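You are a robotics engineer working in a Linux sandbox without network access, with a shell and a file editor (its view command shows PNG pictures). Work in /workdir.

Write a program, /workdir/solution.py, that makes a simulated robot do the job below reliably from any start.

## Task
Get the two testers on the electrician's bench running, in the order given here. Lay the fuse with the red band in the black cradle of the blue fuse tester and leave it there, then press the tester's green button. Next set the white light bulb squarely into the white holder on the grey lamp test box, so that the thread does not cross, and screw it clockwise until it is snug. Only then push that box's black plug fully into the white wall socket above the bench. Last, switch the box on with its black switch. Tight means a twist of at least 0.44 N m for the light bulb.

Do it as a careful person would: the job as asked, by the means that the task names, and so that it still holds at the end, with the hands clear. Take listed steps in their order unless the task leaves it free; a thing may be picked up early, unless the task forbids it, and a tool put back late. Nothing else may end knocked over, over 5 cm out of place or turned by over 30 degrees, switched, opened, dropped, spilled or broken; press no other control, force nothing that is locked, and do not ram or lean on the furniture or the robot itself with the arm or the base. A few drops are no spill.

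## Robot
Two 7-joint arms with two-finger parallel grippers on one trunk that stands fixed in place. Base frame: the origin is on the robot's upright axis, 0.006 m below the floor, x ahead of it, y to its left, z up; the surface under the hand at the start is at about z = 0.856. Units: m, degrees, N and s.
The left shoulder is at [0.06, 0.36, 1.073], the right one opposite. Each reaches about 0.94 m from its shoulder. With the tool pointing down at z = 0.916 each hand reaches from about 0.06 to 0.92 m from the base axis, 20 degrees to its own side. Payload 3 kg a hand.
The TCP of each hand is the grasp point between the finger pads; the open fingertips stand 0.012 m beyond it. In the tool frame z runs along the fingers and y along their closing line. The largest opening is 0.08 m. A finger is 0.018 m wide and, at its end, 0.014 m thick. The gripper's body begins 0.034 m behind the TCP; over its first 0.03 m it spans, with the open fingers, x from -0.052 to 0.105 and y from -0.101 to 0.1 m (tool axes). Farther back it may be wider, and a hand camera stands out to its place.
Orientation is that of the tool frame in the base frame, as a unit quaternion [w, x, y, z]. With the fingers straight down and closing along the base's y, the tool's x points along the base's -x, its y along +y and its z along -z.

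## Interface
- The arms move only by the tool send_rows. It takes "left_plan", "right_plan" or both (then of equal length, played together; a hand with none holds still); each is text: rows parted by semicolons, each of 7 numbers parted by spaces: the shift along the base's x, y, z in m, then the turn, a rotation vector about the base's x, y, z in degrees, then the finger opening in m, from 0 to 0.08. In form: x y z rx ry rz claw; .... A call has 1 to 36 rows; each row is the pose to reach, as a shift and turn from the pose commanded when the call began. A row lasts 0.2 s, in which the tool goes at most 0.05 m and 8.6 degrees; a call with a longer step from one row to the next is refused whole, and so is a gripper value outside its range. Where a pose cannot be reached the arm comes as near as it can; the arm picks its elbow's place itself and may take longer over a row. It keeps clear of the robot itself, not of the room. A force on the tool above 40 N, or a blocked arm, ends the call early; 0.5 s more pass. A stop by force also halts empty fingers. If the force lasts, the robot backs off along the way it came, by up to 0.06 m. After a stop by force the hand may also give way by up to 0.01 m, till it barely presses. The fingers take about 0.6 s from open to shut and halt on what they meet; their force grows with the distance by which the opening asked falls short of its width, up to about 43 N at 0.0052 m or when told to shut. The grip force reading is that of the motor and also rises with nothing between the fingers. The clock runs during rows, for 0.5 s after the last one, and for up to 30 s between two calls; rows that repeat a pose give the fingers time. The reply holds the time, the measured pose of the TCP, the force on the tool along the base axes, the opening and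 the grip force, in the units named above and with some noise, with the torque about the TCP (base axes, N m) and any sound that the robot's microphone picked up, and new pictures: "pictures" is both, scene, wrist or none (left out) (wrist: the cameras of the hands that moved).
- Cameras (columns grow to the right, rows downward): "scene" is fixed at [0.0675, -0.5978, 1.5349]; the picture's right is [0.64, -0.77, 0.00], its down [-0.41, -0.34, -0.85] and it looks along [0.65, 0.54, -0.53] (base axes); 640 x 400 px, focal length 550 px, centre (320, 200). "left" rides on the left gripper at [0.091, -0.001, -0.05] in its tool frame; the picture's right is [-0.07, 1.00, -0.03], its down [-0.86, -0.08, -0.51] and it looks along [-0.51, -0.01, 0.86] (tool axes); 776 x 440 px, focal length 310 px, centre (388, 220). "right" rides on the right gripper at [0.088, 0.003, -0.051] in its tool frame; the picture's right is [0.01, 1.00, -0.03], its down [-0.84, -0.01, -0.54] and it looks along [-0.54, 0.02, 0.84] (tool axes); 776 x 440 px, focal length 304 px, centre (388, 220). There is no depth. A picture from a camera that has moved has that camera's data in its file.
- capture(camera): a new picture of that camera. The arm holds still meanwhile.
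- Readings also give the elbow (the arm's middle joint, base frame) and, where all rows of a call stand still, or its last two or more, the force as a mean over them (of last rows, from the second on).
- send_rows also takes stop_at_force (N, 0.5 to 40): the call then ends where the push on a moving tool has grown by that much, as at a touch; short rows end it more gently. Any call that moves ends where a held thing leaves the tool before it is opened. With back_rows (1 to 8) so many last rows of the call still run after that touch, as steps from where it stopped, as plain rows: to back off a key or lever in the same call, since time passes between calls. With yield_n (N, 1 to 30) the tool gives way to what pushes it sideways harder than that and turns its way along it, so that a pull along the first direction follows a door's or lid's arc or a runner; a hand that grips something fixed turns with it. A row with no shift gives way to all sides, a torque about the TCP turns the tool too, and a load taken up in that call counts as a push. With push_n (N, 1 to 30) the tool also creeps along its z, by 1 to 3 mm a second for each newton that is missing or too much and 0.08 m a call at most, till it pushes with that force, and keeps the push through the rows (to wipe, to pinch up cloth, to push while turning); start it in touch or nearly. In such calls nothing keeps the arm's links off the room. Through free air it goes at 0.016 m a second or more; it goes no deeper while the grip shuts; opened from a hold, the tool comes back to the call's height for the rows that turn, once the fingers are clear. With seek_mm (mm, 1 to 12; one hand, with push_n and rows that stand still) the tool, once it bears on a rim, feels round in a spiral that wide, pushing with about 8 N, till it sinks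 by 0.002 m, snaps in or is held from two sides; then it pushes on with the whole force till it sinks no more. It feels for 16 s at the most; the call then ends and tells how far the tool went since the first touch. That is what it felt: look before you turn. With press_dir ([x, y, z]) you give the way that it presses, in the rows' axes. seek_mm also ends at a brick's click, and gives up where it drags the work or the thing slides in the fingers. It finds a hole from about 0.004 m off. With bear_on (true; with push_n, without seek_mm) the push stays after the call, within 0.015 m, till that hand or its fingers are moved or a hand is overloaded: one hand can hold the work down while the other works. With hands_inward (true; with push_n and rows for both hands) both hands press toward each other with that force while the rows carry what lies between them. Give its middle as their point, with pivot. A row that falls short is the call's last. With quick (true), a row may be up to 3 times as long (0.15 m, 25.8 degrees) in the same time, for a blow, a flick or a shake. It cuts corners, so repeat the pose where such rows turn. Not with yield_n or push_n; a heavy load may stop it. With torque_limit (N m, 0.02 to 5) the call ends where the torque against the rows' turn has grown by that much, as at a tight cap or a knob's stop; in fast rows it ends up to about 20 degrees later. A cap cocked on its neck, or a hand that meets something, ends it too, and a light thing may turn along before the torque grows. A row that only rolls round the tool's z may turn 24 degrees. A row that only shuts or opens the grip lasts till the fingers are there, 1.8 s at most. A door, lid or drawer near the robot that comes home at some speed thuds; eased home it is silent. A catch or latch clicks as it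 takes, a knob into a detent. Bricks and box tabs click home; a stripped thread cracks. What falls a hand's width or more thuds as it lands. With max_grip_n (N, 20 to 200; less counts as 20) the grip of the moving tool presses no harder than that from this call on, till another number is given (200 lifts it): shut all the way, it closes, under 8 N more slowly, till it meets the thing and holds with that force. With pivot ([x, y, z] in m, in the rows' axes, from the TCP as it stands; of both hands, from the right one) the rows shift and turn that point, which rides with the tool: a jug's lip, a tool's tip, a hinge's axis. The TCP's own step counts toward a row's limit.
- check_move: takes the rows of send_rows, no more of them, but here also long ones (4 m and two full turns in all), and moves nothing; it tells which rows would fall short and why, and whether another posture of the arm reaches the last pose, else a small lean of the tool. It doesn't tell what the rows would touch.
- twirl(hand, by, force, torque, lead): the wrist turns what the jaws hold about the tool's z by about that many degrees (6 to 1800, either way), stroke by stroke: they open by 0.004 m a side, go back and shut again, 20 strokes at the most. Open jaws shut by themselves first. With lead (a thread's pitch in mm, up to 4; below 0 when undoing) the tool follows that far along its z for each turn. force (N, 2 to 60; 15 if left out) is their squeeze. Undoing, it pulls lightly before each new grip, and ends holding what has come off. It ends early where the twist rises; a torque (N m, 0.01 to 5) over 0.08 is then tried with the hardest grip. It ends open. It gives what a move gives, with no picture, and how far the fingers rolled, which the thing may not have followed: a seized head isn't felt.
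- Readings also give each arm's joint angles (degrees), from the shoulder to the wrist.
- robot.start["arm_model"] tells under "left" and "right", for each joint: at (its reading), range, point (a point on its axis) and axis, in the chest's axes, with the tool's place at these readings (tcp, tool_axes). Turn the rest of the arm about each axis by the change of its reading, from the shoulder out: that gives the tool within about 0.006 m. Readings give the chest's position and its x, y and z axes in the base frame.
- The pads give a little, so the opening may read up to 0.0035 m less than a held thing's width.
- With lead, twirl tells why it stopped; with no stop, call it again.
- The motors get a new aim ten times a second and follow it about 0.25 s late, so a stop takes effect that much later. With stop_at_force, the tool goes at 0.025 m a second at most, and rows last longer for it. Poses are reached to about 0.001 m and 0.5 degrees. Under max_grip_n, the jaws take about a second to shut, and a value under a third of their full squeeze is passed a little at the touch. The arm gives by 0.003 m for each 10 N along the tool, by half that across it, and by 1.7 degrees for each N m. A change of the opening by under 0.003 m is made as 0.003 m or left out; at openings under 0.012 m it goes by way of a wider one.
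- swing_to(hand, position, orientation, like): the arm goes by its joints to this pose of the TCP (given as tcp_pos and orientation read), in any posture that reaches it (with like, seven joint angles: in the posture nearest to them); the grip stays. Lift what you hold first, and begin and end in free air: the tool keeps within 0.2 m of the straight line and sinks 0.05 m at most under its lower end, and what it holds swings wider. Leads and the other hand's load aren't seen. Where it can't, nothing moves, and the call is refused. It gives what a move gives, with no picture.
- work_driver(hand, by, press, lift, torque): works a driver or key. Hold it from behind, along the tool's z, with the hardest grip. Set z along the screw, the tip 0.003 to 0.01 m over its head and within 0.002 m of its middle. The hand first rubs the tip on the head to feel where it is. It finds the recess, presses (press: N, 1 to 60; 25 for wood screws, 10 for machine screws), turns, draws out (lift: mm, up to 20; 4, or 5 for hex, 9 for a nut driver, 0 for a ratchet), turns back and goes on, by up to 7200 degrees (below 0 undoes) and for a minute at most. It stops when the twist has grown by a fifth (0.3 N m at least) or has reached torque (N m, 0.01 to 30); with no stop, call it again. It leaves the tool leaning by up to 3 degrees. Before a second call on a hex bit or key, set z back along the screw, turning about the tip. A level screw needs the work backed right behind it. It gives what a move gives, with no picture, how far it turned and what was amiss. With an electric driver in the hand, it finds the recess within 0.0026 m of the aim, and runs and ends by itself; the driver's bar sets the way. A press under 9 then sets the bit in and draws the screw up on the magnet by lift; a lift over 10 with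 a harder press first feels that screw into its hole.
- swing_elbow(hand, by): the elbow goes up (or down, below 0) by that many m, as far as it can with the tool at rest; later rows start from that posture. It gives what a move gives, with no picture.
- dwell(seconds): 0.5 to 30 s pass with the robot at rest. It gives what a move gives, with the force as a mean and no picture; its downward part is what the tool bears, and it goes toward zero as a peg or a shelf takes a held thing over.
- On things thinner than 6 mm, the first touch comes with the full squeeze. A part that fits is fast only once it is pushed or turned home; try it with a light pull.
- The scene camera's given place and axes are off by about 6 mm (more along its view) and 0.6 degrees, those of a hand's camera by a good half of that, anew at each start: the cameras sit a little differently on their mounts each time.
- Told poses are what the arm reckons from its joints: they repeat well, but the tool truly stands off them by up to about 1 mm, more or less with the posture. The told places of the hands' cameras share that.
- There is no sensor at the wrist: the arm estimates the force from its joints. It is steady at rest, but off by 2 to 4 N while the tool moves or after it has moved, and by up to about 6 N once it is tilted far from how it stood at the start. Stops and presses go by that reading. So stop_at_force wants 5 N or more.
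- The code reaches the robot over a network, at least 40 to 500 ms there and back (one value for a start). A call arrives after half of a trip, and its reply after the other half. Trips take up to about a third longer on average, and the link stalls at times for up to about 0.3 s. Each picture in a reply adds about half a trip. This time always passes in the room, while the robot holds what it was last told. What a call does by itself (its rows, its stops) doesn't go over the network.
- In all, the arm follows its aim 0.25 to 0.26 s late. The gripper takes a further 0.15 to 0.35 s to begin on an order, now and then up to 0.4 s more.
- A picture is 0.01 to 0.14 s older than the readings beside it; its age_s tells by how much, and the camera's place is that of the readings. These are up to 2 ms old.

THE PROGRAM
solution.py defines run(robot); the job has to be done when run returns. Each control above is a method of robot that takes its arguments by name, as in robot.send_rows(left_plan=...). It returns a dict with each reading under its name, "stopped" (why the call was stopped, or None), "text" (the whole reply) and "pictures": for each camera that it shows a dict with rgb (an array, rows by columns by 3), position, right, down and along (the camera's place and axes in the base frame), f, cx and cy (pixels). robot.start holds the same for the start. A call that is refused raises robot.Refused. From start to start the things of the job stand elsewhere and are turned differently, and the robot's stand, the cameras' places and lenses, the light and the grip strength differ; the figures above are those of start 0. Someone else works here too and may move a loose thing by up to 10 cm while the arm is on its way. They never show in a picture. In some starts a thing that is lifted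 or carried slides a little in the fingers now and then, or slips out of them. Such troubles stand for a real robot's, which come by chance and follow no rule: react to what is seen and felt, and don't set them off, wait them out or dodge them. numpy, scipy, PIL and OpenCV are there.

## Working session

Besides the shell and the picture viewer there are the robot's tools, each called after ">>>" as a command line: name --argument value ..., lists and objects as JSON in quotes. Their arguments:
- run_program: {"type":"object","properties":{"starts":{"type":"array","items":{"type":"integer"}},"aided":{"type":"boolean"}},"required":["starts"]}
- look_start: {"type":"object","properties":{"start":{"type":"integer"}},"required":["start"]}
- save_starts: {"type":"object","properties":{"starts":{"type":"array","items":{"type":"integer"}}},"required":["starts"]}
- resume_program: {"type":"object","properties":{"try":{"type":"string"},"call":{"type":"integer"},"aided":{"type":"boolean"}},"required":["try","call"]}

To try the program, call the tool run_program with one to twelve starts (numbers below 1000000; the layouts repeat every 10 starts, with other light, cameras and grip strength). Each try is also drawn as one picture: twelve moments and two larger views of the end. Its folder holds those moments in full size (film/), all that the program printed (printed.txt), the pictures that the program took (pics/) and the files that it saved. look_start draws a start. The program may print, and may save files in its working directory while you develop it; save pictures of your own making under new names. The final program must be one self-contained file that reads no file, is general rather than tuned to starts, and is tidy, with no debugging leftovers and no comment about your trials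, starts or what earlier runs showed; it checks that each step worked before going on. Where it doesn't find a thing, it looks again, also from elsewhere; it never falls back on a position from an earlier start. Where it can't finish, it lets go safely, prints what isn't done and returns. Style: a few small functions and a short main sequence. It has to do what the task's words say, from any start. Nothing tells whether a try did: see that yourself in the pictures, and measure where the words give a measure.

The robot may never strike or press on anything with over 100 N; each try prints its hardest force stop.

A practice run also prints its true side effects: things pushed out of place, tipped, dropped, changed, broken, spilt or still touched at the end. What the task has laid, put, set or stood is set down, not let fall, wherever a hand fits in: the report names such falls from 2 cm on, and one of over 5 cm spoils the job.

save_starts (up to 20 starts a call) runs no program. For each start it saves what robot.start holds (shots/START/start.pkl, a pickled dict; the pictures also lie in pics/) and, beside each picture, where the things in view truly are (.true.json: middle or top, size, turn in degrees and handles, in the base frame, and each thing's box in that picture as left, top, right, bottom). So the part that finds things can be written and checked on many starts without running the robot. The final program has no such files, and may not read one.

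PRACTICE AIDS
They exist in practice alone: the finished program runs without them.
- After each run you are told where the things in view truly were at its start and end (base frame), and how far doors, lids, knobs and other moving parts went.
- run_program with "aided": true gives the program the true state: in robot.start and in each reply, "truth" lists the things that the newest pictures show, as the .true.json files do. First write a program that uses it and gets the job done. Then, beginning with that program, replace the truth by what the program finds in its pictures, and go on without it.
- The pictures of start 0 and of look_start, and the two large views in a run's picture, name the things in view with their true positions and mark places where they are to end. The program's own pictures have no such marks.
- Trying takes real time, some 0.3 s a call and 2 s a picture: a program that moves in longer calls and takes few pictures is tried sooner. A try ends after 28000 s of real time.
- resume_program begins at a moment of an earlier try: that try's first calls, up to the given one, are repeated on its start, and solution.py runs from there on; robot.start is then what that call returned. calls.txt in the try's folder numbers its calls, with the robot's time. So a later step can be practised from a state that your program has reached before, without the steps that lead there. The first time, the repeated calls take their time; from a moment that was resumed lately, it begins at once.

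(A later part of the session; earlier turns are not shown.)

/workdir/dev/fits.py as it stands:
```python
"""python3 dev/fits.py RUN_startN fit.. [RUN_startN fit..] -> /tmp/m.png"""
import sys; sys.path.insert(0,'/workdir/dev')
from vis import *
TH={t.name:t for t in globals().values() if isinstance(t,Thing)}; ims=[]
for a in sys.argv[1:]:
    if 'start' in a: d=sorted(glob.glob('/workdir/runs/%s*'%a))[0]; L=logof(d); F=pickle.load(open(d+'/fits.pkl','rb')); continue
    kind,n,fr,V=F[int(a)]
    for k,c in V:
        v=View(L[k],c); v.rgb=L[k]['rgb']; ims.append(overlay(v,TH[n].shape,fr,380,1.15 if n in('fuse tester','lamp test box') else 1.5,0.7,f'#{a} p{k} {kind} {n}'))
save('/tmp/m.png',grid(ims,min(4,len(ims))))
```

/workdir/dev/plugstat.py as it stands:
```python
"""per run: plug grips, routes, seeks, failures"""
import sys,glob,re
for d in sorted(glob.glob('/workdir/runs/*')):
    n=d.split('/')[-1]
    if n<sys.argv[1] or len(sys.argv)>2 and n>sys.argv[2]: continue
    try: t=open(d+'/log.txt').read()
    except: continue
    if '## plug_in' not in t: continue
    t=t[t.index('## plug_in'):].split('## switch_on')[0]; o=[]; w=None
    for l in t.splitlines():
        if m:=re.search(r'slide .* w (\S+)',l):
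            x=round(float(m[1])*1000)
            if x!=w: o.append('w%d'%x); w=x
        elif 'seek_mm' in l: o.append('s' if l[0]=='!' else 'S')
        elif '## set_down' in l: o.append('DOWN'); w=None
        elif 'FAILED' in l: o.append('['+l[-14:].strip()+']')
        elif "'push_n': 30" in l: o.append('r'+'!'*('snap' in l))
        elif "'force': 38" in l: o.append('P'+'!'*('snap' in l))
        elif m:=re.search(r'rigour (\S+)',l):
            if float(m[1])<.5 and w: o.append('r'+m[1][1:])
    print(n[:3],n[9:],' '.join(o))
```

>>> run_program --starts '[188,208,210,211,212,213,214,215,217,219]' --aided true

```text
start 188: the program ran to its end; ended at 658 s after 345 calls; force stops 0; side effects: none; picture: runs/076_start188/film.png
truly, at the start (base frame, m): red fuse middle [0.394, 0.106, 0.854], turned -7.0 degrees; fuse cradle top [0.51, 0.193, 0.887], turned -90.0 degrees; fuse test button middle [0.595, 0.148, 0.891], slid to -0.0 (shut 0.0, open 0.004); lamp test box middle [0.782, -0.414, 0.893], turned 7.0 degrees; lamp test box plug middle [0.891, -0.282, 0.867], turned 113.0 degrees; lamp test box socket middle [0.922, -0.468, 1.016], turned -92.0 degrees; saddles drawer middle [0.839, -0.265, 1.303], slid to 0.025 (shut 0.0, open 0.128); pins packet middle [0.829, -0.064, 1.366], turned -96.0 degrees; markers drawer middle [0.839, -0.265, 1.238], slid to 0.025 (shut 0.0, open 0.128); earths drawer middle [0.864, -0.265, 1.368], slid to 0.0 (shut 0.0, open 0.128); blanks drawer middle [0.849, 0.035, 1.368], slid to 0.0252 (shut 0.0, open 0.128); pins drawer middle [0.846, -0.065, 1.368], slid to 0.0251 (shut 0.0, open 0.128); markers packet middle [0.862, -0.265, 1.236], turned -88.0 degrees; bushes packet middle [0.859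, -0.072, 1.236], turned -109.0 degrees; caps drawer middle [0.875, 0.034, 1.303], slid to -0.0 (shut 0.0, open 0.128); spares drawer middle [0.871, -0.066, 1.303], slid to -0.0 (shut 0.0, open 0.128)
truly, at the end (base frame, m): red fuse middle [0.514, 0.19, 0.896], turned -91.0 degrees; fuse cradle top [0.51, 0.193, 0.887], turned -91.0 degrees; fuse test button middle [0.595, 0.148, 0.891], slid to -0.0 (shut 0.0, open 0.004); lamp test box middle [0.782, -0.413, 0.893], turned 8.0 degrees; lamp test box plug middle [0.802, -0.385, 0.944], turned -137.0 degrees; lamp test box socket middle [0.922, -0.468, 1.016], turned -92.0 degrees; double socket plate middle [0.431, -0.349, 0.859], turned -91.0 degrees; double socket plate middle [0.432, -0.348, 0.85], turned -94.0 degrees; double socket plate middle [0.531, -0.353, 0.859], turned -90.0 degrees; cable connector middle [0.454, -0.585, 0.856], turned -2.0 degrees; voltage pen middle [0.537, 0.414, 0.855], turned -82.0 degrees; double socket plate middle [0.529, -0.351, 0.85], turned -94.0 degrees
truly, parts that move: fuse test button slides from 0 (shut) to 4 (open) mm: -0 at the start, -0 to 3.5 on the way, -0 at the end; saddles drawer slides from 0 (shut) to 128 (open) mm: 25 at the start, 25 to 25 on the way, 25 at the end; markers drawer slides from 0 (shut) to 128 (open) mm: 25 at the start, 25 to 25 on the way, 25 at the end; earths drawer slides from 0 (shut) to 128 (open) mm: 0 at the start, 0 to 0 on the way, 0 at the end; blanks drawer slides from 0 (shut) to 128 (open) mm: 25.2 at the start, 25.2 to 25.2 on the way, 25.2 at the end; pins drawer slides from 0 (shut) to 128 (open) mm: 25.1 at the start, 25.1 to 25.1 on the way, 25.1 at the end; caps drawer slides from 0 (shut) to 128 (open) mm: -0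 at the start, -0 to -0 on the way, -0 at the end; spares drawer slides from 0 (shut) to 128 (open) mm: -0 at the start, -0 to -0 on the way, -0 at the end
Not done, as the right hand finds no clear way: plug in, switch on

start 208: the program ran to its end; ended at 578 s after 281 calls; force stops 1, the hardest at 46 N; side effects: none; picture: runs/076_start208/film.png
truly, at the start (base frame, m): red fuse middle [0.394, 0.106, 0.86], turned -7.0 degrees; fuse cradle top [0.51, 0.194, 0.893], turned -90.0 degrees; fuse test button middle [0.595, 0.148, 0.897], slid to -0.0 (shut 0.0, open 0.004); lamp test box middle [0.782, -0.413, 0.899], turned 8.0 degrees; lamp test box plug middle [0.891, -0.282, 0.873], turned 113.0 degrees; lamp test box socket middle [0.922, -0.467, 1.021], turned -92.0 degrees; lamp test switch middle [0.842, -0.488, 0.881], turned to -0.0 degrees (shut 0.0, open 50.0); crimps drawer middle [0.842, -0.164, 1.308], slid to 0.0253 (shut 0.0, open 0.128); buttons drawer middle [0.853, 0.136, 1.243], slid to 0.0253 (shut 0.0, open 0.128); double socket plate middle [0.429, -0.349, 0.865], turned -93.0 degrees; glands drawer middle [0.842, -0.164, 1.438], slid to 0.0252 (shut 0.0, open 0.128); double socket plate middle [0.43, -0.348, 0.856], turned -96.0 degrees; studs drawer middle [0.868, -0.165, 1.373], slid to 0.0 (shut 0.0, open 0.128); double socket plate middle [0.531, -0.353, 0.865], turned -90.0 degrees; light bulb middle [0.664, -0.061, 0.905], turned -2.0 degrees; double socket plate middle [0.529, -0.351, 0.856], turned -94.0 degrees
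truly, at the end (base frame, m): red fuse middle [0.513, 0.192, 0.902], turned 91.0 degrees; fuse cradle top [0.511, 0.194, 0.893], turned -90.0 degrees; fuse test button middle [0.595, 0.148, 0.897], slid to -0.0 (shut 0.0, open 0.004); lamp test box middle [0.761, -0.41, 0.899], turned 2.0 degrees; lamp test box plug middle [0.908, -0.467, 1.021], turned -92.0 degrees; lamp test box socket middle [0.922, -0.467, 1.021], turned -92.0 degrees; lamp test switch middle [0.814, -0.49, 0.892], turned to 50.0 degrees (shut 0.0, open 50.0); double socket plate middle [0.429, -0.349, 0.865], turned -93.0 degrees; double socket plate middle [0.43, -0.348, 0.856], turned -96.0 degrees; double socket plate middle [0.531, -0.353, 0.865], turned -90.0 degrees; cable connector middle [0.454, -0.585, 0.861], turned -2.0 degrees; voltage pen middle [0.537, 0.414, 0.86], turned -82.0 degrees; double socket plate middle [0.529, -0.351, 0.856], turned -94.0 degrees; cable connector middle [0.43, -0.628, 0.861], turned 97.0 degrees
truly, parts that move: fuse test button slides from 0 (shut) to 4 (open) mm: -0 at the start, -0 to 3.1 on the way, -0 at the end; lamp test switch turns from 0 (shut) to 50 (open) degrees: -0 at the start, -0 to 50 on the way, 50 at the end; crimps drawer slides from 0 (shut) to 128 (open) mm: 25.3 at the start, 25.3 to 25.3 on the way, 25.3 at the end; buttons drawer slides from 0 (shut) to 128 (open) mm: 25.3 at the start, 25.3 to 25.3 on the way, 25.3 at the end; glands drawer slides from 0 (shut) to 128 (open) mm: 25.2 at the start, 25.2 to 25.2 on the way, 25.2 at the end; studs drawer slides from 0 (shut) to 128 (open) mm: 0 at the start, 0 to 0 on the way, 0 at the end; markers drawer slides from 0 (shut) to 128 (open) mm: -0 at the start, -0 to -0 on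 the way, -0 at the end; saddles drawer slides from 0 (shut) to 128 (open) mm: -0 at the start, -0 to -0 on the way, -0 at the end

start 210: the program ran to its end; ended at 436 s after 231 calls; force stops 0; side effects: none; picture: runs/076_start210/film.png
truly, at the start (base frame, m): red fuse middle [0.609, 0.108, 0.856], turned 1.0 degrees; fuse cradle top [0.451, 0.264, 0.889], turned -84.0 degrees; fuse test button middle [0.54, 0.228, 0.893], slid to -0.0 (shut 0.0, open 0.004); lamp test box middle [0.749, -0.134, 0.895], turned 7.0 degrees; lamp test box plug middle [0.777, -0.368, 0.869], turned 152.0 degrees; lamp test box socket middle [0.96, -0.334, 1.018], turned -83.0 degrees; lamp test switch middle [0.808, -0.21, 0.877], turned to -0.0 degrees (shut 0.0, open 50.0); ferrules drawer middle [0.81, 0.152, 1.435], slid to 0.0252 (shut 0.0, open 0.128); caps drawer middle [0.811, 0.152, 1.305], slid to 0.0251 (shut 0.0, open 0.128); pins drawer middle [0.823, 0.053, 1.37], slid to 0.0251 (shut 0.0, open 0.128); ties drawer middle [0.823, 0.053, 1.435], slid to 0.0251 (shut 0.0, open 0.128); bushes packet middle [0.805, 0.05, 1.238], turned -87.0 degrees; bushes drawer middle [0.822, 0.053, 1.24], slid to 0.0253 (shut 0.0, open 0.128); tails drawer middle [0.823, 0.254, 1.305], slid to 0.0 (shut 0.0, open 0.128); spares drawer middle [0.848, 0.056, 1.305], slid to -0.0 (shut 0.0, open 0.128); couplers drawer middle [0.835, 0.155, 1.24], slid to -0.0 (shut 0.0, open 0.128)
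truly, at the end (base frame, m): red fuse middle [0.452, 0.264, 0.898], turned -83.0 degrees; fuse cradle top [0.451, 0.264, 0.889], turned -84.0 degrees; fuse test button middle [0.54, 0.228, 0.893], slid to -0.0 (shut 0.0, open 0.004); lamp test box middle [0.748, -0.134, 0.895], turned 7.0 degrees; lamp test box plug middle [0.947, -0.335, 1.018], turned -83.0 degrees; lamp test box socket middle [0.96, -0.334, 1.018], turned -83.0 degrees; lamp test switch middle [0.807, -0.21, 0.888], turned to 50.0 degrees (shut 0.0, open 50.0); voltage pen middle [0.443, 0.477, 0.857], turned -73.0 degrees; double socket plate middle [0.457, -0.293, 0.861], turned -82.0 degrees; double socket plate middle [0.458, -0.292, 0.852], turned -85.0 degrees; fuse tester middle [0.491, 0.268, 0.874], turned -84.0 degrees; cable connector middle [0.517, -0.523, 0.858], turned 7.0 degrees; cable connector middle [0.499, -0.569, 0.858], turned 106.0 degrees
truly, parts that move: fuse test button slides from 0 (shut) to 4 (open) mm: -0 at the start, -0 to 3.6 on the way, -0 at the end; lamp test switch turns from 0 (shut) to 50 (open) degrees: -0 at the start, -0 to 50 on the way, 50 at the end; ferrules drawer slides from 0 (shut) to 128 (open) mm: 25.2 at the start, 25.2 to 25.2 on the way, 25.2 at the end; caps drawer slides from 0 (shut) to 128 (open) mm: 25.1 at the start, 25.1 to 25.1 on the way, 25.1 at the end; pins drawer slides from 0 (shut) to 128 (open) mm: 25.1 at the start, 25.1 to 25.1 on the way, 25.1 at the end; ties drawer slides from 0 (shut) to 128 (open) mm: 25.1 at the start, 25.1 to 25.1 on the way, 25.1 at the end; bushes drawer slides from 0 (shut) to 128 (open) mm: 25.3 at the start, 25.3 to 25.3 on the way, 25.3 at the end; tails drawer slides from 0 (shut) to 128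 (open) mm: 0 at the start, 0 to 0 on the way, 0 at the end

start 211: the program ran to its end; ended at 479 s after 258 calls; force stops 0; side effects: none; picture: runs/076_start211/film.png
truly, at the start (base frame, m): red fuse middle [0.589, 0.087, 0.864], turned 59.0 degrees; fuse cradle top [0.456, 0.27, 0.897], turned -94.0 degrees; fuse test button middle [0.537, 0.218, 0.901], slid to -0.0 (shut 0.0, open 0.004); lamp test box middle [0.752, -0.11, 0.903], turned -107.0 degrees; lamp test box plug middle [0.821, -0.34, 0.877], turned -61.0 degrees; lamp test box socket middle [0.857, -0.409, 1.025], turned -92.0 degrees; lamp test switch middle [0.659, -0.135, 0.884], turned to -0.0 degrees (shut 0.0, open 50.0); buttons drawer middle [0.787, 0.194, 1.247], slid to 0.0252 (shut 0.0, open 0.128); buttons packet middle [0.79, 0.194, 1.245], turned -92.0 degrees; tails drawer middle [0.812, 0.193, 1.312], slid to 0.0 (shut 0.0, open 0.128); caps drawer middle [0.809, 0.093, 1.312], slid to -0.0 (shut 0.0, open 0.128); couplers drawer middle [0.809, 0.093, 1.247], slid to -0.0 (shut 0.0, open 0.128); chocs drawer middle [0.812, 0.193, 1.377], slid to 0.0 (shut 0.0, open 0.128); blanks drawer middle [0.809, 0.093, 1.377], slid to 0.0 (shut 0.0, open 0.128); sleeving drawer middle [0.787, 0.194, 1.442], slid to 0.0253 (shut 0.0, open 0.128); sleeving packet middle [0.789, 0.194, 1.44], turned -92.0 degrees
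truly, at the end (base frame, m): red fuse middle [0.458, 0.271, 0.905], turned 85.0 degrees; fuse cradle top [0.456, 0.269, 0.897], turned -94.0 degrees; fuse test button middle [0.538, 0.218, 0.901], slid to -0.0 (shut 0.0, open 0.004); lamp test box middle [0.752, -0.111, 0.903], turned -106.0 degrees; lamp test box plug middle [0.843, -0.408, 1.025], turned -93.0 degrees; lamp test box socket middle [0.857, -0.409, 1.025], turned -92.0 degrees; lamp test switch middle [0.659, -0.137, 0.896], turned to 50.0 degrees (shut 0.0, open 50.0); cable connector middle [0.39, -0.527, 0.865], turned -2.0 degrees; double socket plate middle [0.366, -0.291, 0.869], turned -91.0 degrees; cable connector middle [0.43, -0.531, 0.865], turned -61.0 degrees; double socket plate middle [0.367, -0.291, 0.86], turned -94.0 degrees; cable connector middle [0.365, -0.571, 0.865], turned 97.0 degrees; connectors bin middle [0.428, -0.575, 0.89], turned -92.0 degrees; voltage pen middle [0.47, 0.472, 0.864], turned -82.0 degrees; cable connector middle [0.413, -0.566, 0.865], turned 65.0 degrees; double socket plate middle [0.466, -0.295, 0.869], turned -90.0 degrees
truly, parts that move: fuse test button slides from 0 (shut) to 4 (open) mm: -0 at the start, -0 to 3 on the way, -0 at the end; lamp test switch turns from 0 (shut) to 50 (open) degrees: -0 at the start, -0 to 50 on the way, 50 at the end; buttons drawer slides from 0 (shut) to 128 (open) mm: 25.2 at the start, 25.2 to 25.2 on the way, 25.2 at the end; tails drawer slides from 0 (shut) to 128 (open) mm: 0 at the start, 0 to 0 on the way, 0 at the end; caps drawer slides from 0 (shut) to 128 (open) mm: -0 at the start, -0 to -0 on the way, -0 at the end; couplers drawer slides from 0 (shut) to 128 (open) mm: -0 at the start, -0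 to -0 on the way, -0 at the end; chocs drawer slides from 0 (shut) to 128 (open) mm: 0 at the start, 0 to 0 on the way, 0 at the end; blanks drawer slides from 0 (shut) to 128 (open) mm: 0 at the start, 0 to 0 on the way, 0 at the end

start 212: the program ran to its end; ended at 622 s after 287 calls; force stops 0; side effects: none; picture: runs/076_start212/film.png
truly, at the start (base frame, m): red fuse middle [0.366, 0.012, 0.865], turned -167.0 degrees; fuse cradle top [0.525, 0.158, 0.898], turned -90.0 degrees; fuse test button middle [0.61, 0.112, 0.902], slid to -0.0 (shut 0.0, open 0.004); lamp test box middle [0.674, -0.438, 0.904], turned -178.0 degrees; lamp test box plug middle [0.743, -0.711, 0.878], turned -141.0 degrees; lamp test box socket middle [0.872, -0.539, 1.026], turned -96.0 degrees; lamp test switch middle [0.621, -0.357, 0.885], turned to -0.0 degrees (shut 0.0, open 50.0); cable connector middle [0.797, -0.129, 1.304], turned 60.0 degrees; saddles drawer middle [0.803, -0.331, 1.313], slid to 0.0251 (shut 0.0, open 0.128); pins packet middle [0.806, -0.131, 1.376], turned -100.0 degrees; markers drawer middle [0.803, -0.331, 1.248], slid to 0.0251 (shut 0.0, open 0.128); spares drawer middle [0.823, -0.132, 1.313], slid to 0.0252 (shut 0.0, open 0.128); clips drawer middle [0.803, -0.331, 1.443], slid to 0.0251 (shut 0.0, open 0.128); earths drawer middle [0.828, -0.334, 1.378], slid to 0.0 (shut 0.0, open 0.128); tails drawer middle [0.844, 0.067, 1.313], slid to 0.0251 (shut 0.0, open 0.128); pins drawer middle [0.823, -0.132, 1.378], slid to 0.0255 (shut 0.0, open 0.128)
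truly, at the end (base frame, m): red fuse middle [0.525, 0.157, 0.906], turned -91.0 degrees; fuse cradle top [0.525, 0.158, 0.898], turned -90.0 degrees; fuse test button middle [0.61, 0.112, 0.902], slid to -0.0 (shut 0.0, open 0.004); lamp test box middle [0.704, -0.438, 0.904], turned -164.0 degrees; lamp test box plug middle [0.859, -0.538, 1.026], turned -95.0 degrees; lamp test box socket middle [0.872, -0.539, 1.026], turned -96.0 degrees; lamp test switch middle [0.633, -0.374, 0.897], turned to 50.0 degrees (shut 0.0, open 50.0); double socket plate middle [0.39, -0.389, 0.87], turned -95.0 degrees; double socket plate middle [0.391, -0.388, 0.861], turned -98.0 degrees; double socket plate middle [0.493, -0.395, 0.87], turned -91.0 degrees; double socket plate middle [0.491, -0.394, 0.861], turned -95.0 degrees; single back box middle [0.393, -0.224, 0.874], turned -89.0 degrees; cable connector middle [0.398, -0.626, 0.866], turned -6.0 degrees; cable connector middle [0.438, -0.632, 0.866], turned -64.0 degrees; single back box middle [0.491, -0.236, 0.874], turned -98.0 degrees
truly, parts that move: fuse test button slides from 0 (shut) to 4 (open) mm: -0 at the start, -0 to 3.6 on the way, -0 at the end; lamp test switch turns from 0 (shut) to 50 (open) degrees: -0 at the start, -0 to 50 on the way, 50 at the end; saddles drawer slides from 0 (shut) to 128 (open) mm: 25.1 at the start, 25.1 to 25.1 on the way, 25.1 at the end; markers drawer slides from 0 (shut) to 128 (open) mm: 25.1 at the start, 25.1 to 25.1 on the way, 25.1 at the end; spares drawer slides from 0 (shut) to 128 (open) mm: 25.2 at the start, 25.2 to 25.2 on the way, 25.2 at the end; clips drawer slides from 0 (shut) to 128 (open) mm: 25.1 at the start, 25.1 to 25.1 on the way, 25.1 at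 the end; earths drawer slides from 0 (shut) to 128 (open) mm: 0 at the start, 0 to 0 on the way, 0 at the end; tails drawer slides from 0 (shut) to 128 (open) mm: 25.1 at the start, 25.1 to 25.1 on the way, 25.1 at the end

start 213: the program ran to its end; ended at 518 s after 276 calls; force stops 3, the hardest at 46 N; side effects: none; picture: runs/076_start213/film.png
truly, at the start (base frame, m): red fuse middle [0.606, 0.096, 0.858], turned -105.0 degrees; fuse cradle top [0.445, 0.2, 0.89], turned -95.0 degrees; fuse test button middle [0.526, 0.148, 0.894], slid to -0.0 (shut 0.0, open 0.004); lamp test box middle [0.717, -0.268, 0.896], turned -4.0 degrees; lamp test box plug middle [0.797, -0.393, 0.87], turned 113.0 degrees; lamp test box socket middle [0.835, -0.462, 1.019], turned -93.0 degrees; lamp test switch middle [0.761, -0.353, 0.878], turned to -0.0 degrees (shut 0.0, open 50.0); caps drawer middle [0.8, 0.041, 1.306], slid to -0.0 (shut 0.0, open 0.128); earths drawer middle [0.782, -0.258, 1.371], slid to 0.0 (shut 0.0, open 0.128); saddles drawer middle [0.782, -0.258, 1.306], slid to -0.0 (shut 0.0, open 0.128); spares drawer middle [0.794, -0.059, 1.306], slid to -0.0 (shut 0.0, open 0.128); couplers drawer middle [0.8, 0.041, 1.241], slid to 0.0 (shut 0.0, open 0.128); bushes drawer middle [0.794, -0.059, 1.241], slid to 0.0 (shut 0.0, open 0.128); crimps drawer middle [0.763, -0.157, 1.306], slid to 0.025 (shut 0.0, open 0.128); blanks drawer middle [0.8, 0.041, 1.371], slid to 0.0 (shut 0.0, open 0.128); pins drawer middle [0.794, -0.059, 1.371], slid to 0.0 (shut 0.0, open 0.128)
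truly, at the end (base frame, m): red fuse middle [0.444, 0.197, 0.899], turned -89.0 degrees; fuse cradle top [0.445, 0.2, 0.89], turned -95.0 degrees; fuse test button middle [0.526, 0.148, 0.894], slid to -0.0 (shut 0.0, open 0.004); lamp test box middle [0.701, -0.262, 0.896], turned -9.0 degrees; lamp test box plug middle [0.822, -0.461, 1.019], turned -93.0 degrees; lamp test box socket middle [0.835, -0.462, 1.019], turned -93.0 degrees; lamp test switch middle [0.737, -0.351, 0.89], turned to 50.0 degrees (shut 0.0, open 50.0); double socket plate middle [0.347, -0.332, 0.862], turned -92.0 degrees; double socket plate middle [0.348, -0.331, 0.853], turned -95.0 degrees; double socket plate middle [0.458, -0.345, 0.862], turned -97.0 degrees; voltage pen middle [0.471, 0.429, 0.858], turned -83.0 degrees; cable connector middle [0.365, -0.569, 0.859], turned -3.0 degrees; double socket plate middle [0.457, -0.344, 0.853], turned -100.0 degrees; cable connector middle [0.405, -0.573, 0.859], turned -62.0 degrees; connectors bin middle [0.402, -0.617, 0.884], turned -93.0 degrees; cable connector middle [0.339, -0.611, 0.859], turned 95.0 degrees
truly, parts that move: fuse test button slides from 0 (shut) to 4 (open) mm: -0 at the start, -0 to 3.7 on the way, -0 at the end; lamp test switch turns from 0 (shut) to 50 (open) degrees: -0 at the start, -0 to 50 on the way, 50 at the end; caps drawer slides from 0 (shut) to 128 (open) mm: -0 at the start, -0 to -0 on the way, -0 at the end; earths drawer slides from 0 (shut) to 128 (open) mm: 0 at the start, 0 to 0 on the way, 0 at the end; saddles drawer slides from 0 (shut) to 128 (open) mm: -0 at the start, -0 to -0 on the way, -0 at the end; spares drawer slides from 0 (shut) to 128 (open) mm: -0 at the start, -0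 to -0 on the way, -0 at the end; couplers drawer slides from 0 (shut) to 128 (open) mm: 0 at the start, 0 to 0 on the way, 0 at the end; bushes drawer slides from 0 (shut) to 128 (open) mm: 0 at the start, 0 to 0 on the way, 0 at the end

start 214: the program ran to its end; ended at 529 s after 278 calls; force stops 0; side effects: none; picture: runs/076_start214/film.png
truly, at the start (base frame, m): red fuse middle [0.409, 0.076, 0.867], turned -133.0 degrees; fuse cradle top [0.48, 0.271, 0.9], turned -85.0 degrees; fuse test button middle [0.568, 0.233, 0.904], slid to -0.0 (shut 0.0, open 0.004); lamp test box middle [0.839, -0.032, 0.906], turned -136.0 degrees; lamp test box plug middle [0.922, -0.267, 0.878], turned 19.0 degrees; lamp test box socket middle [0.964, -0.326, 1.028], turned -85.0 degrees; lamp test switch middle [0.746, -0.007, 0.887], turned to -0.0 degrees (shut 0.0, open 50.0); blanks drawer middle [0.831, 0.164, 1.38], slid to 0.0252 (shut 0.0, open 0.128); pins packet middle [0.822, 0.063, 1.378], turned -89.0 degrees; chocs drawer middle [0.847, 0.266, 1.38], slid to 0.0 (shut 0.0, open 0.128); lugs packet middle [0.821, 0.364, 1.378], turned -89.0 degrees; tails drawer middle [0.847, 0.266, 1.315], slid to 0.0 (shut 0.0, open 0.128); links packet middle [0.821, 0.364, 1.313], turned -89.0 degrees; blanks packet middle [0.853, 0.166, 1.378], turned -81.0 degrees; caps drawer middle [0.856, 0.166, 1.315], slid to -0.0 (shut 0.0, open 0.128); grommets packet middle [0.821, 0.364, 1.443], turned -89.0 degrees
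truly, at the end (base frame, m): red fuse middle [0.481, 0.268, 0.908], turned -84.0 degrees; fuse cradle top [0.48, 0.271, 0.9], turned -85.0 degrees; fuse test button middle [0.568, 0.233, 0.904], slid to -0.0 (shut 0.0, open 0.004); lamp test box middle [0.837, -0.031, 0.906], turned -136.0 degrees; lamp test box plug middle [0.951, -0.327, 1.028], turned -85.0 degrees; lamp test box socket middle [0.964, -0.326, 1.028], turned -85.0 degrees; lamp test switch middle [0.744, -0.006, 0.899], turned to 50.0 degrees (shut 0.0, open 50.0); voltage pen middle [0.474, 0.502, 0.867], turned -75.0 degrees; double socket plate middle [0.455, -0.267, 0.872], turned -80.0 degrees; cable connector middle [0.515, -0.5, 0.868], turned 5.0 degrees; cable connector middle [0.495, -0.546, 0.868], turned 104.0 degrees; double socket plate middle [0.456, -0.266, 0.863], turned -83.0 degrees; fuse tester middle [0.52, 0.274, 0.884], turned -85.0 degrees; cable connector middle [0.555, -0.499, 0.868], turned -54.0 degrees; cable connector middle [0.49, -0.598, 0.868], turned -170.0 degrees; cable connector middle [0.542, -0.536, 0.868], turned 72.0 degrees
truly, parts that move: fuse test button slides from 0 (shut) to 4 (open) mm: -0 at the start, -0 to 3.1 on the way, -0 at the end; lamp test switch turns from 0 (shut) to 50 (open) degrees: -0 at the start, -0 to 50 on the way, 50 at the end; blanks drawer slides from 0 (shut) to 128 (open) mm: 25.2 at the start, 25.2 to 25.2 on the way, 25.2 at the end; chocs drawer slides from 0 (shut) to 128 (open) mm: 0 at the start, 0 to 0 on the way, 0 at the end; tails drawer slides from 0 (shut) to 128 (open) mm: 0 at the start, 0 to 0 on the way, 0 at the end; caps drawer slides from 0 (shut) to 128 (open) mm: -0 at the start, -0 to -0 on the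 way, -0 at the end; lock rings drawer slides from 0 (shut) to 128 (open) mm: 25.2 at the start, 25.2 to 25.2 on the way, 25.2 at the end; glands drawer slides from 0 (shut) to 128 (open) mm: 25.1 at the start, 25.1 to 25.1 on the way, 25.1 at the end

start 215: the program ran to its end; ended at 612 s after 338 calls; force stops 0; side effects: none; picture: runs/076_start215/film.png
truly, at the start (base frame, m): red fuse middle [0.368, 0.266, 0.86], turned 153.0 degrees; fuse cradle top [0.467, 0.235, 0.893], turned -95.0 degrees; fuse test button middle [0.547, 0.182, 0.897], slid to -0.0 (shut 0.0, open 0.004); lamp test box middle [0.648, -0.277, 0.899], turned -48.0 degrees; lamp test box plug middle [0.598, -0.546, 0.873], turned 48.0 degrees; lamp test box socket middle [0.834, -0.442, 1.022], turned -94.0 degrees; lamp test switch middle [0.621, -0.369, 0.881], turned to -0.0 degrees (shut 0.0, open 50.0); caps drawer middle [0.805, 0.062, 1.309], slid to -0.0 (shut 0.0, open 0.128); couplers drawer middle [0.805, 0.062, 1.244], slid to -0.0 (shut 0.0, open 0.128); spares drawer middle [0.798, -0.038, 1.309], slid to -0.0 (shut 0.0, open 0.128); bushes drawer middle [0.798, -0.038, 1.244], slid to 0.0 (shut 0.0, open 0.128); chocs drawer middle [0.787, 0.163, 1.374], slid to 0.025 (shut 0.0, open 0.128); blanks drawer middle [0.805, 0.062, 1.374], slid to 0.0 (shut 0.0, open 0.128); buttons packet middle [0.797, 0.167, 1.242], turned -89.0 degrees; pins drawer middle [0.798, -0.038, 1.374], slid to 0.0 (shut 0.0, open 0.128); tails drawer middle [0.812, 0.162, 1.309], slid to 0.0 (shut 0.0, open 0.128)
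truly, at the end (base frame, m): red fuse middle [0.467, 0.233, 0.902], turned 86.0 degrees; fuse cradle top [0.467, 0.234, 0.893], turned -95.0 degrees; fuse test button middle [0.548, 0.182, 0.897], slid to -0.0 (shut 0.0, open 0.004); lamp test box middle [0.648, -0.277, 0.899], turned -48.0 degrees; lamp test box plug middle [0.821, -0.441, 1.022], turned -94.0 degrees; lamp test box socket middle [0.834, -0.442, 1.022], turned -94.0 degrees; lamp test switch middle [0.621, -0.37, 0.892], turned to 49.9 degrees (shut 0.0, open 50.0); double socket plate middle [0.348, -0.306, 0.865], turned -93.0 degrees; cable connector middle [0.363, -0.543, 0.862], turned -4.0 degrees; double socket plate middle [0.349, -0.305, 0.856], turned -96.0 degrees; double socket plate middle [0.446, -0.323, 0.865], turned -93.0 degrees; cable connector middle [0.403, -0.548, 0.862], turned -63.0 degrees; voltage pen middle [0.481, 0.453, 0.861], turned -84.0 degrees; connectors bin middle [0.4, -0.591, 0.887], turned -94.0 degrees; double socket plate middle [0.444, -0.321, 0.856], turned -96.0 degrees; cable connector middle [0.337, -0.585, 0.862], turned 95.0 degrees
truly, parts that move: fuse test button slides from 0 (shut) to 4 (open) mm: -0 at the start, -0 to 2.7 on the way, -0 at the end; lamp test switch turns from 0 (shut) to 50 (open) degrees: -0 at the start, -0 to 49.9 on the way, 49.9 at the end; caps drawer slides from 0 (shut) to 128 (open) mm: -0 at the start, -0 to -0 on the way, -0 at the end; couplers drawer slides from 0 (shut) to 128 (open) mm: -0 at the start, -0 to -0 on the way, -0 at the end; spares drawer slides from 0 (shut) to 128 (open) mm: -0 at the start, -0 to -0 on the way, -0 at the end; bushes drawer slides from 0 (shut) to 128 (open) mm: 0 at the start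, 0 to 0 on the way, 0 at the end; chocs drawer slides from 0 (shut) to 128 (open) mm: 25 at the start, 25 to 25 on the way, 25 at the end; blanks drawer slides from 0 (shut) to 128 (open) mm: 0 at the start, 0 to 0 on the way, 0 at the end

start 217: the program ran to its end; ended at 478 s after 250 calls; force stops 0; side effects: none; picture: runs/076_start217/film.png
truly, at the start (base frame, m): red fuse middle [0.395, 0.271, 0.855], turned 54.0 degrees; fuse cradle top [0.497, 0.288, 0.888], turned -86.0 degrees; fuse test button middle [0.585, 0.249, 0.892], slid to -0.0 (shut 0.0, open 0.004); lamp test box middle [0.842, -0.09, 0.894], turned -117.0 degrees; lamp test box plug middle [0.917, -0.258, 0.869], turned -13.0 degrees; lamp test box socket middle [0.963, -0.323, 1.017], turned -85.0 degrees; lamp test switch middle [0.746, -0.098, 0.876], turned to -0.0 degrees (shut 0.0, open 50.0); chocs drawer middle [0.826, 0.268, 1.369], slid to 0.025 (shut 0.0, open 0.128); blanks drawer middle [0.833, 0.168, 1.369], slid to 0.0254 (shut 0.0, open 0.128); caps drawer middle [0.834, 0.168, 1.304], slid to 0.0252 (shut 0.0, open 0.128); blanks packet middle [0.856, 0.17, 1.367], turned -81.0 degrees; tails drawer middle [0.851, 0.27, 1.304], slid to 0.0 (shut 0.0, open 0.128); sleeving drawer middle [0.851, 0.27, 1.434], slid to 0.0 (shut 0.0, open 0.128); buttons drawer middle [0.851, 0.27, 1.239], slid to 0.0 (shut 0.0, open 0.128); ferrules drawer middle [0.859, 0.17, 1.434], slid to -0.0 (shut 0.0, open 0.128); couplers drawer middle [0.859, 0.17, 1.239], slid to -0.0 (shut 0.0, open 0.128)
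truly, at the end (base frame, m): red fuse middle [0.5, 0.288, 0.897], turned 98.0 degrees; fuse cradle top [0.497, 0.288, 0.888], turned -86.0 degrees; fuse test button middle [0.585, 0.249, 0.892], slid to -0.0 (shut 0.0, open 0.004); lamp test box middle [0.873, -0.148, 0.894], turned -95.0 degrees; lamp test box plug middle [0.949, -0.324, 1.017], turned -85.0 degrees; lamp test box socket middle [0.963, -0.323, 1.017], turned -85.0 degrees; lamp test switch middle [0.786, -0.191, 0.887], turned to 50.0 degrees (shut 0.0, open 50.0); voltage pen middle [0.48, 0.509, 0.856], turned -75.0 degrees; cable connector middle [0.512, -0.494, 0.857], turned 5.0 degrees; double socket plate middle [0.461, -0.262, 0.86], turned -84.0 degrees; cable connector middle [0.492, -0.539, 0.857], turned 103.0 degrees; double socket plate middle [0.462, -0.261, 0.851], turned -88.0 degrees; fuse tester middle [0.537, 0.291, 0.873], turned -86.0 degrees
truly, parts that move: fuse test button slides from 0 (shut) to 4 (open) mm: -0 at the start, -0 to 3.1 on the way, -0 at the end; lamp test switch turns from 0 (shut) to 50 (open) degrees: -0 at the start, -0 to 50 on the way, 50 at the end; chocs drawer slides from 0 (shut) to 128 (open) mm: 25 at the start, 25 to 25 on the way, 25 at the end; blanks drawer slides from 0 (shut) to 128 (open) mm: 25.4 at the start, 25.4 to 25.4 on the way, 25.4 at the end; caps drawer slides from 0 (shut) to 128 (open) mm: 25.2 at the start, 25.2 to 25.2 on the way, 25.2 at the end; tails drawer slides from 0 (shut) to 128 (open) mm: 0 at the start, 0 to 0 on the way, 0 at the end; sleeving drawer slides from 0 (shut) to 128 (open) mm: 0 at the start, 0 to 0 on the way, 0 at the end; buttons drawer slides from 0 (shut) to 128 (open) mm: 0 at the start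, 0 to 0 on the way, 0 at the end

start 219: the program ran to its end; ended at 495 s after 260 calls; force stops 0; side effects: none; picture: runs/076_start219/film.png
truly, at the start (base frame, m): red fuse middle [0.633, 0.158, 0.851], turned -26.0 degrees; fuse cradle top [0.485, 0.341, 0.884], turned -83.0 degrees; fuse test button middle [0.575, 0.307, 0.888], slid to -0.0 (shut 0.0, open 0.004); lamp test box middle [0.767, -0.123, 0.89], turned -80.0 degrees; lamp test box plug middle [0.947, -0.377, 0.864], turned 161.0 degrees; lamp test box socket middle [0.99, -0.251, 1.012], turned -84.0 degrees; lamp test switch middle [0.694, -0.187, 0.872], turned to -0.0 degrees (shut 0.0, open 50.0); pins packet middle [0.839, 0.134, 1.362], turned -88.0 degrees; pins drawer middle [0.857, 0.136, 1.364], slid to 0.025 (shut 0.0, open 0.128); blanks drawer middle [0.846, 0.236, 1.364], slid to 0.025 (shut 0.0, open 0.128); spares drawer middle [0.882, 0.139, 1.299], slid to -0.0 (shut 0.0, open 0.128); caps drawer middle [0.87, 0.238, 1.299], slid to -0.0 (shut 0.0, open 0.128); bushes drawer middle [0.882, 0.139, 1.234], slid to 0.0 (shut 0.0, open 0.128); couplers drawer middle [0.87, 0.238, 1.234], slid to -0.0 (shut 0.0, open 0.128); studs drawer middle [0.868, 0.037, 1.364], slid to 0.0251 (shut 0.0, open 0.128); ties drawer middle [0.882, 0.139, 1.429], slid to 0.0 (shut 0.0, open 0.128)
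truly, at the end (base frame, m): red fuse middle [0.487, 0.338, 0.893], turned -84.0 degrees; fuse cradle top [0.485, 0.341, 0.884], turned -83.0 degrees; fuse test button middle [0.575, 0.307, 0.888], slid to -0.0 (shut 0.0, open 0.004); lamp test box middle [0.766, -0.124, 0.89], turned -80.0 degrees; lamp test box plug middle [0.977, -0.253, 1.012], turned -83.0 degrees; lamp test box socket middle [0.99, -0.251, 1.012], turned -84.0 degrees; lamp test switch middle [0.694, -0.188, 0.883], turned to 50.0 degrees (shut 0.0, open 50.0); fuse tester middle [0.525, 0.346, 0.868], turned -83.0 degrees; cable connector middle [0.527, -0.482, 0.852], turned 105.0 degrees; cable connector middle [0.545, -0.436, 0.852], turned 6.0 degrees
truly, parts that move: fuse test button slides from 0 (shut) to 4 (open) mm: -0 at the start, -0 to 3.1 on the way, -0 at the end; lamp test switch turns from 0 (shut) to 50 (open) degrees: -0 at the start, -0 to 50 on the way, 50 at the end; pins drawer slides from 0 (shut) to 128 (open) mm: 25 at the start, 25 to 25 on the way, 25 at the end; blanks drawer slides from 0 (shut) to 128 (open) mm: 25 at the start, 25 to 25 on the way, 25 at the end; spares drawer slides from 0 (shut) to 128 (open) mm: -0 at the start, -0 to -0 on the way, -0 at the end; caps drawer slides from 0 (shut) to 128 (open) mm: -0 at the start, -0 to -0 on the way, -0 at the end; bushes drawer slides from 0 (shut) to 128 (open) mm: 0 at the start, 0 to 0 on the way, 0 at the end; couplers drawer slides from 0 (shut) to 128 (open) mm: -0 at the start, -0 to -0 on the way, -0 at the end
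```

```bash
cd /workdir; python3 dev/plugstat.py 076 2>&1 | tail -12 | cut -c1-250; grep -H 'passed its limit' runs/076_*/log.txt | cut -c1-220; A='## plug_in' W=170 dev/lg 076_start188 '^[!]|FAILED|chose|slide|fit plug|held' 2>&1 | head -70
```

```text
076 188 w38 w36 [s no clear way] [s no clear way] DOWN [s no clear way] [s no clear way] [s no clear way] [s no clear way] [s no clear way] [s no clear way] [s no clear way]
076 208 [s no clear way] w39 r.38 s r r w37 s w36 s r!
076 210 w36 s r!
076 211 w37 s r r!
076 212 w40 [ped on its way] s r!
076 213 w36 s r r
076 214 w54 DOWN w54 s r!
076 215 w36 s r r s r r [s no clear way] [s not fully in]
076 217 w40 s r!
076 219 w54 DOWN w40 s r!
runs/076_start208/log.txt:!192 send_rows r t 405.8 [0.89, -0.4674, 1.009] F [-3.1, -2.8, 1.2] M [0.31, 0.11, -0.09] w 0.0382 q [-47, 59, 50, 81, -66, 11, 19]  {'push_n': 30, 'press_dir': [0.9968050803816023, -0.079697689
runs/076_start213/log.txt:!184 send_rows r t 362.5 [0.7994, -0.4609, 1.0233] F [-7.2, -0.6, -1.9] M [0.07, -0.26, -0.16] w 0.036 q [-33, 32, 18, 97, -93, -7, -104]  {'push_n': 30, 'press_dir': [0.9987349669724067, -0.049
runs/076_start213/log.txt:!185 send_rows r t 364.0 [0.8007, -0.4611, 1.0233] F [0.6, 3.1, -0.5] M [-0.1, 0.03, -0.46] w 0.0364 q [-26, 34, 10, 92, -101, -13, -95]  {'push_n': 30, 'press_dir': [0.9999009596451607, -0.0140
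runs/076_start213/log.txt:!208 send_rows r t 402.5 [0.7851, -0.4601, 1.0177] F [-2.7, 1.7, 0.3] M [0.02, -0.11, -0.35] w 0.0031 q [-16, 24, 6, 109, 137, 38, -90]  {'stop_at_force': 38} snap stopped in row 15 (right hand)
=== 076_start188
#36 [179] fit plug sup 0.77 ev 200 err [-0.5 -1. 0.5] yaw 113 tilt 1.2 (true 113 1)
#37 [179] fit plug sup 0.77 ev 199 err [-0.5 -1. 0.5] yaw 113 tilt 1.2 (true 113 1)
# chose cost 5.5 12/42/0.6 -> -4/50/-0.8 gap 7 7 open 0.050
#39 [188] held plug sup 0.67 ev 41 err [0. 0.9 -0.6] yaw 112 tilt 3.0 (true 111 1)
# slide [-0.1 0.4 0.] [-0.9 1.6 0.9] w 0.0384
# chose cost 0.0 4/51/-0.8 -> 4/51/-0.8 gap 15 open 0.048
# chose cost 0.0 4/51/-0.8 -> 4/51/-0.8 gap 15 open 0.048
#40 [202] held plug sup 0.40 ev 8 err [4.3 0.3 0.8] yaw -83 tilt 144.8 (true -81 161)
# slide [-0. 2.4 -10.8] [-0.2 -54.1 -13.2] w 0.0361
#! FAILED the right hand finds no clear way
#41 [204] held plug sup 0.55 ev 18 err [-0.3 -0.8 -0.8] yaw -83 tilt 161.0 (true -81 162)
# slide [3.6 -0.1 0.2] [-0.2 -16.2 0.5] w 0.0361
#! FAILED the right hand finds no clear way
!205 r t 398.1 [0.8604, -0.4634, 0.9959] F [0.3, 2.0, 5.2] M [-0.1, -0.19, 0.06] w 0.0362 {'force': 6} 
#42 [215] fit plug sup 0.37 ev 10 err [154.6 22.3 -75.1] yaw 110 tilt 99.4 (true -137 139)
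#43 [215] fit plug sup 0.42 ev 30 err [131.7 17.5 -73.6] yaw 109 tilt 76.1 (true -137 139)
#44 [223] fit plug sup 0.47 ev 44 err [134.4 380.4 -79.6] yaw 42 tilt 48.6 (true -137 139)
#45 [229] fit plug sup 0.46 ev 31 err [8.8 13.6 -10.5] yaw 17 tilt 78.8 (true -137 139)
#46 [238] fit plug sup 0.56 ev 61 err [3.4 10.8 -8.7] yaw 3 tilt 74.5 (true -137 139)
#47 [255] fit plug sup 0.34 ev 1 err [-2.4 2.1 -8.7] yaw -42 tilt 86.1 (true -137 139)
#48 [255] fit plug sup 0.68 ev 139 err [-0.1 -1.1 -0.7] yaw -135 tilt 138.3 (true -137 139)
#! FAILED the right hand finds no clear way
#49 [268] fit plug sup 0.75 ev 144 err [-0.7 -1. 0.] yaw -136 tilt 138.5 (true -137 139)
#50 [268] fit plug sup 0.75 ev 144 err [-0.7 -1. 0.] yaw -136 tilt 138.5 (true -137 139)
#! FAILED the right hand finds no clear way
#51 [281] fit plug sup 0.76 ev 167 err [-0.3 -1.1 -0.4] yaw -136 tilt 138.6 (true -137 139)
#52 [281] fit plug sup 0.76 ev 167 err [-0.3 -1.1 -0.4] yaw -136 tilt 138.6 (true -137 139)
#! FAILED the right hand finds no clear way
#53 [298] fit plug sup 0.75 ev 145 err [-0.5 -1.4 -0.] yaw -136 tilt 138.7 (true -137 139)
#54 [298] fit plug sup 0.75 ev 145 err [-0.5 -1.4 -0.] yaw -136 tilt 138.7 (true -137 139)
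#! FAILED the right hand finds no clear way
#55 [311] fit plug sup 0.76 ev 169 err [-0.2 -1.1 -0.3] yaw -137 tilt 138.8 (true -137 139)
#56 [311] fit plug sup 0.76 ev 169 err [-0.2 -1.1 -0.3] yaw -137 tilt 138.8 (true -137 139)
#! FAILED the right hand finds no clear way
#57 [329] fit plug sup 0.78 ev 153 err [-0.4 -1.2 -0.1] yaw -136 tilt 138.9 (true -137 139)
#58 [329] fit plug sup 0.78 ev 154 err [-0.4 -1.2 -0.1] yaw -136 tilt 138.9 (true -137 139)
#! FAILED the right hand finds no clear way
#59 [343] fit plug sup 0.72 ev 153 err [-0.2 -1.3 -0.7] yaw -136 tilt 138.6 (true -137 139)
#60 [343] fit plug sup 0.72 ev 153 err [-0.2 -1.3 -0.7] yaw -136 tilt 138.6 (true -137 139)
#! FAILED the right hand finds no clear way
```

View /workdir/runs/076_start188/film.png

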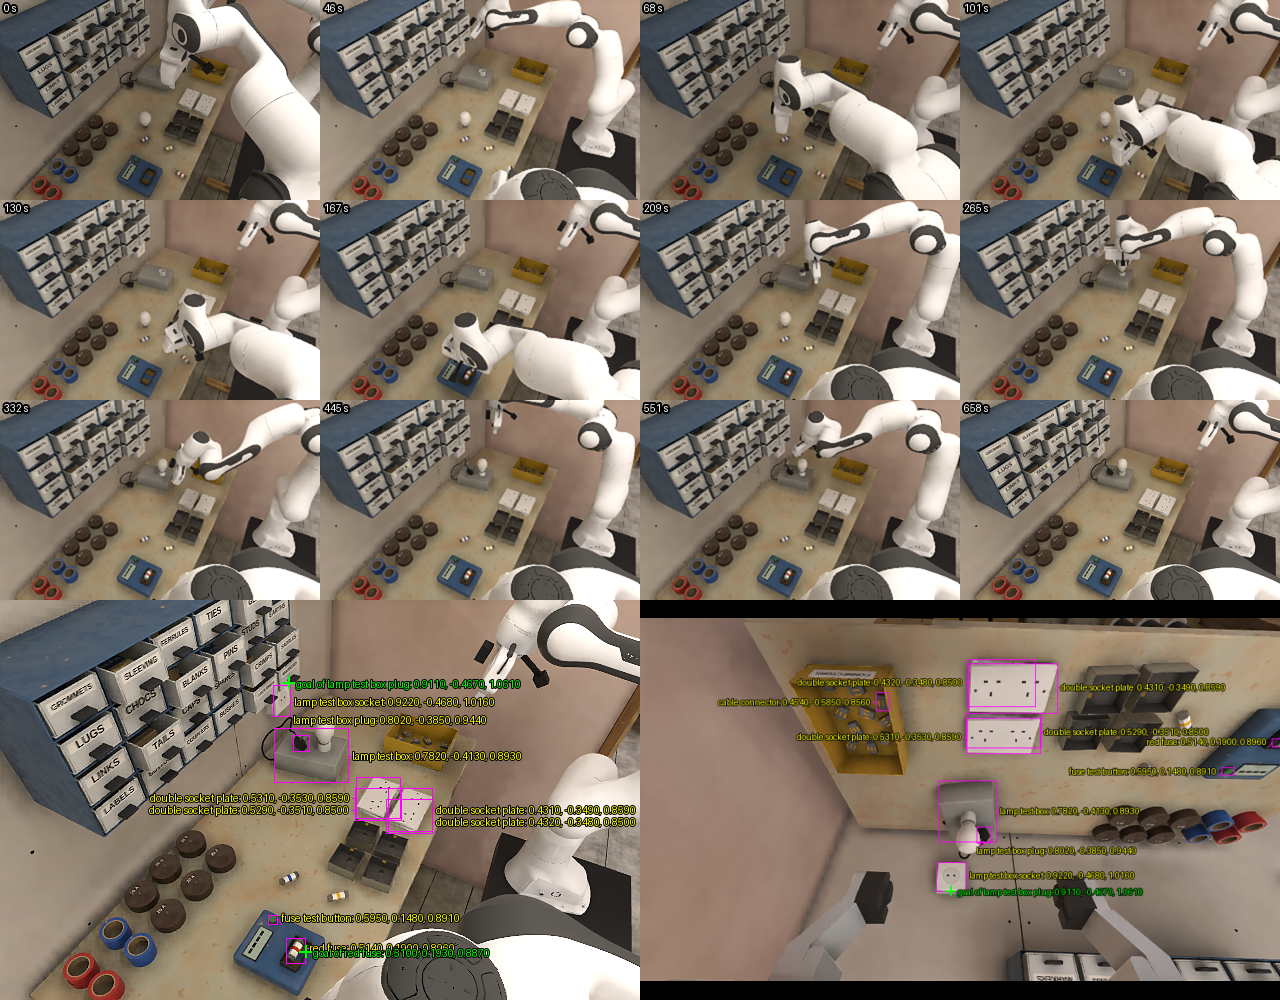

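```bash
cd /workdir && awk '/^!?18[3-9] |^!?19[0-9] |^!?20[0-9] /' runs/076_start188/log.txt | cut -c1-200; python3 dev/fits.py 076_start188 39 40 2>&1 | tail -3 | cut -c1-200
```

```text
!205 send_rows r t 398.1 [0.8604, -0.4634, 0.9959] F [0.3, 2.0, 5.2] M [-0.1, -0.19, 0.06] w 0.0362 q [-45, 51, 41, 88, -69, 3, 28]  {'stop_at_force': 6}  stopped in row 12 (right hand): the force on 
```

```bash
cd /workdir && grep -E '^ ?!? ?(18[3-9]|19[0-9]|20[0-9]) ' runs/076_start188/log.txt | cut -c1-170; cat dev/at.py | head -30
```

```text
!205 send_rows r t 398.1 [0.8604, -0.4634, 0.9959] F [0.3, 2.0, 5.2] M [-0.1, -0.19, 0.06] w 0.0362 q [-45, 51, 41, 88, -69, 3, 28]  {'stop_at_force': 6}  stopped in row 
"""python3 dev/at.py RUN call.. [RUN call..] -> /tmp/m.png: the pictures taken at these calls"""
import sys,pickle,cv2,numpy as np
out=[]
for a in sys.argv[1:]:
    if '_' in a: L=pickle.load(open(f'/workdir/runs/{a}/log.pkl','rb')); continue
    p=min(L,key=lambda p:abs(int(p['tag'].split()[0])-int(a))); im=cv2.resize(p['rgb'][...,::-1],(388,220),interpolation=cv2.INTER_AREA)
    out.append(cv2.putText(im,p['tag'].split()[0],(4,16),0,.5,(0,255,255)))
out+=[out[0]*0]*(-len(out)%3); cv2.imwrite('/tmp/m.png',np.vstack([np.hstack(out[i:i+3]) for i in range(0,len(out),3)]))
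```

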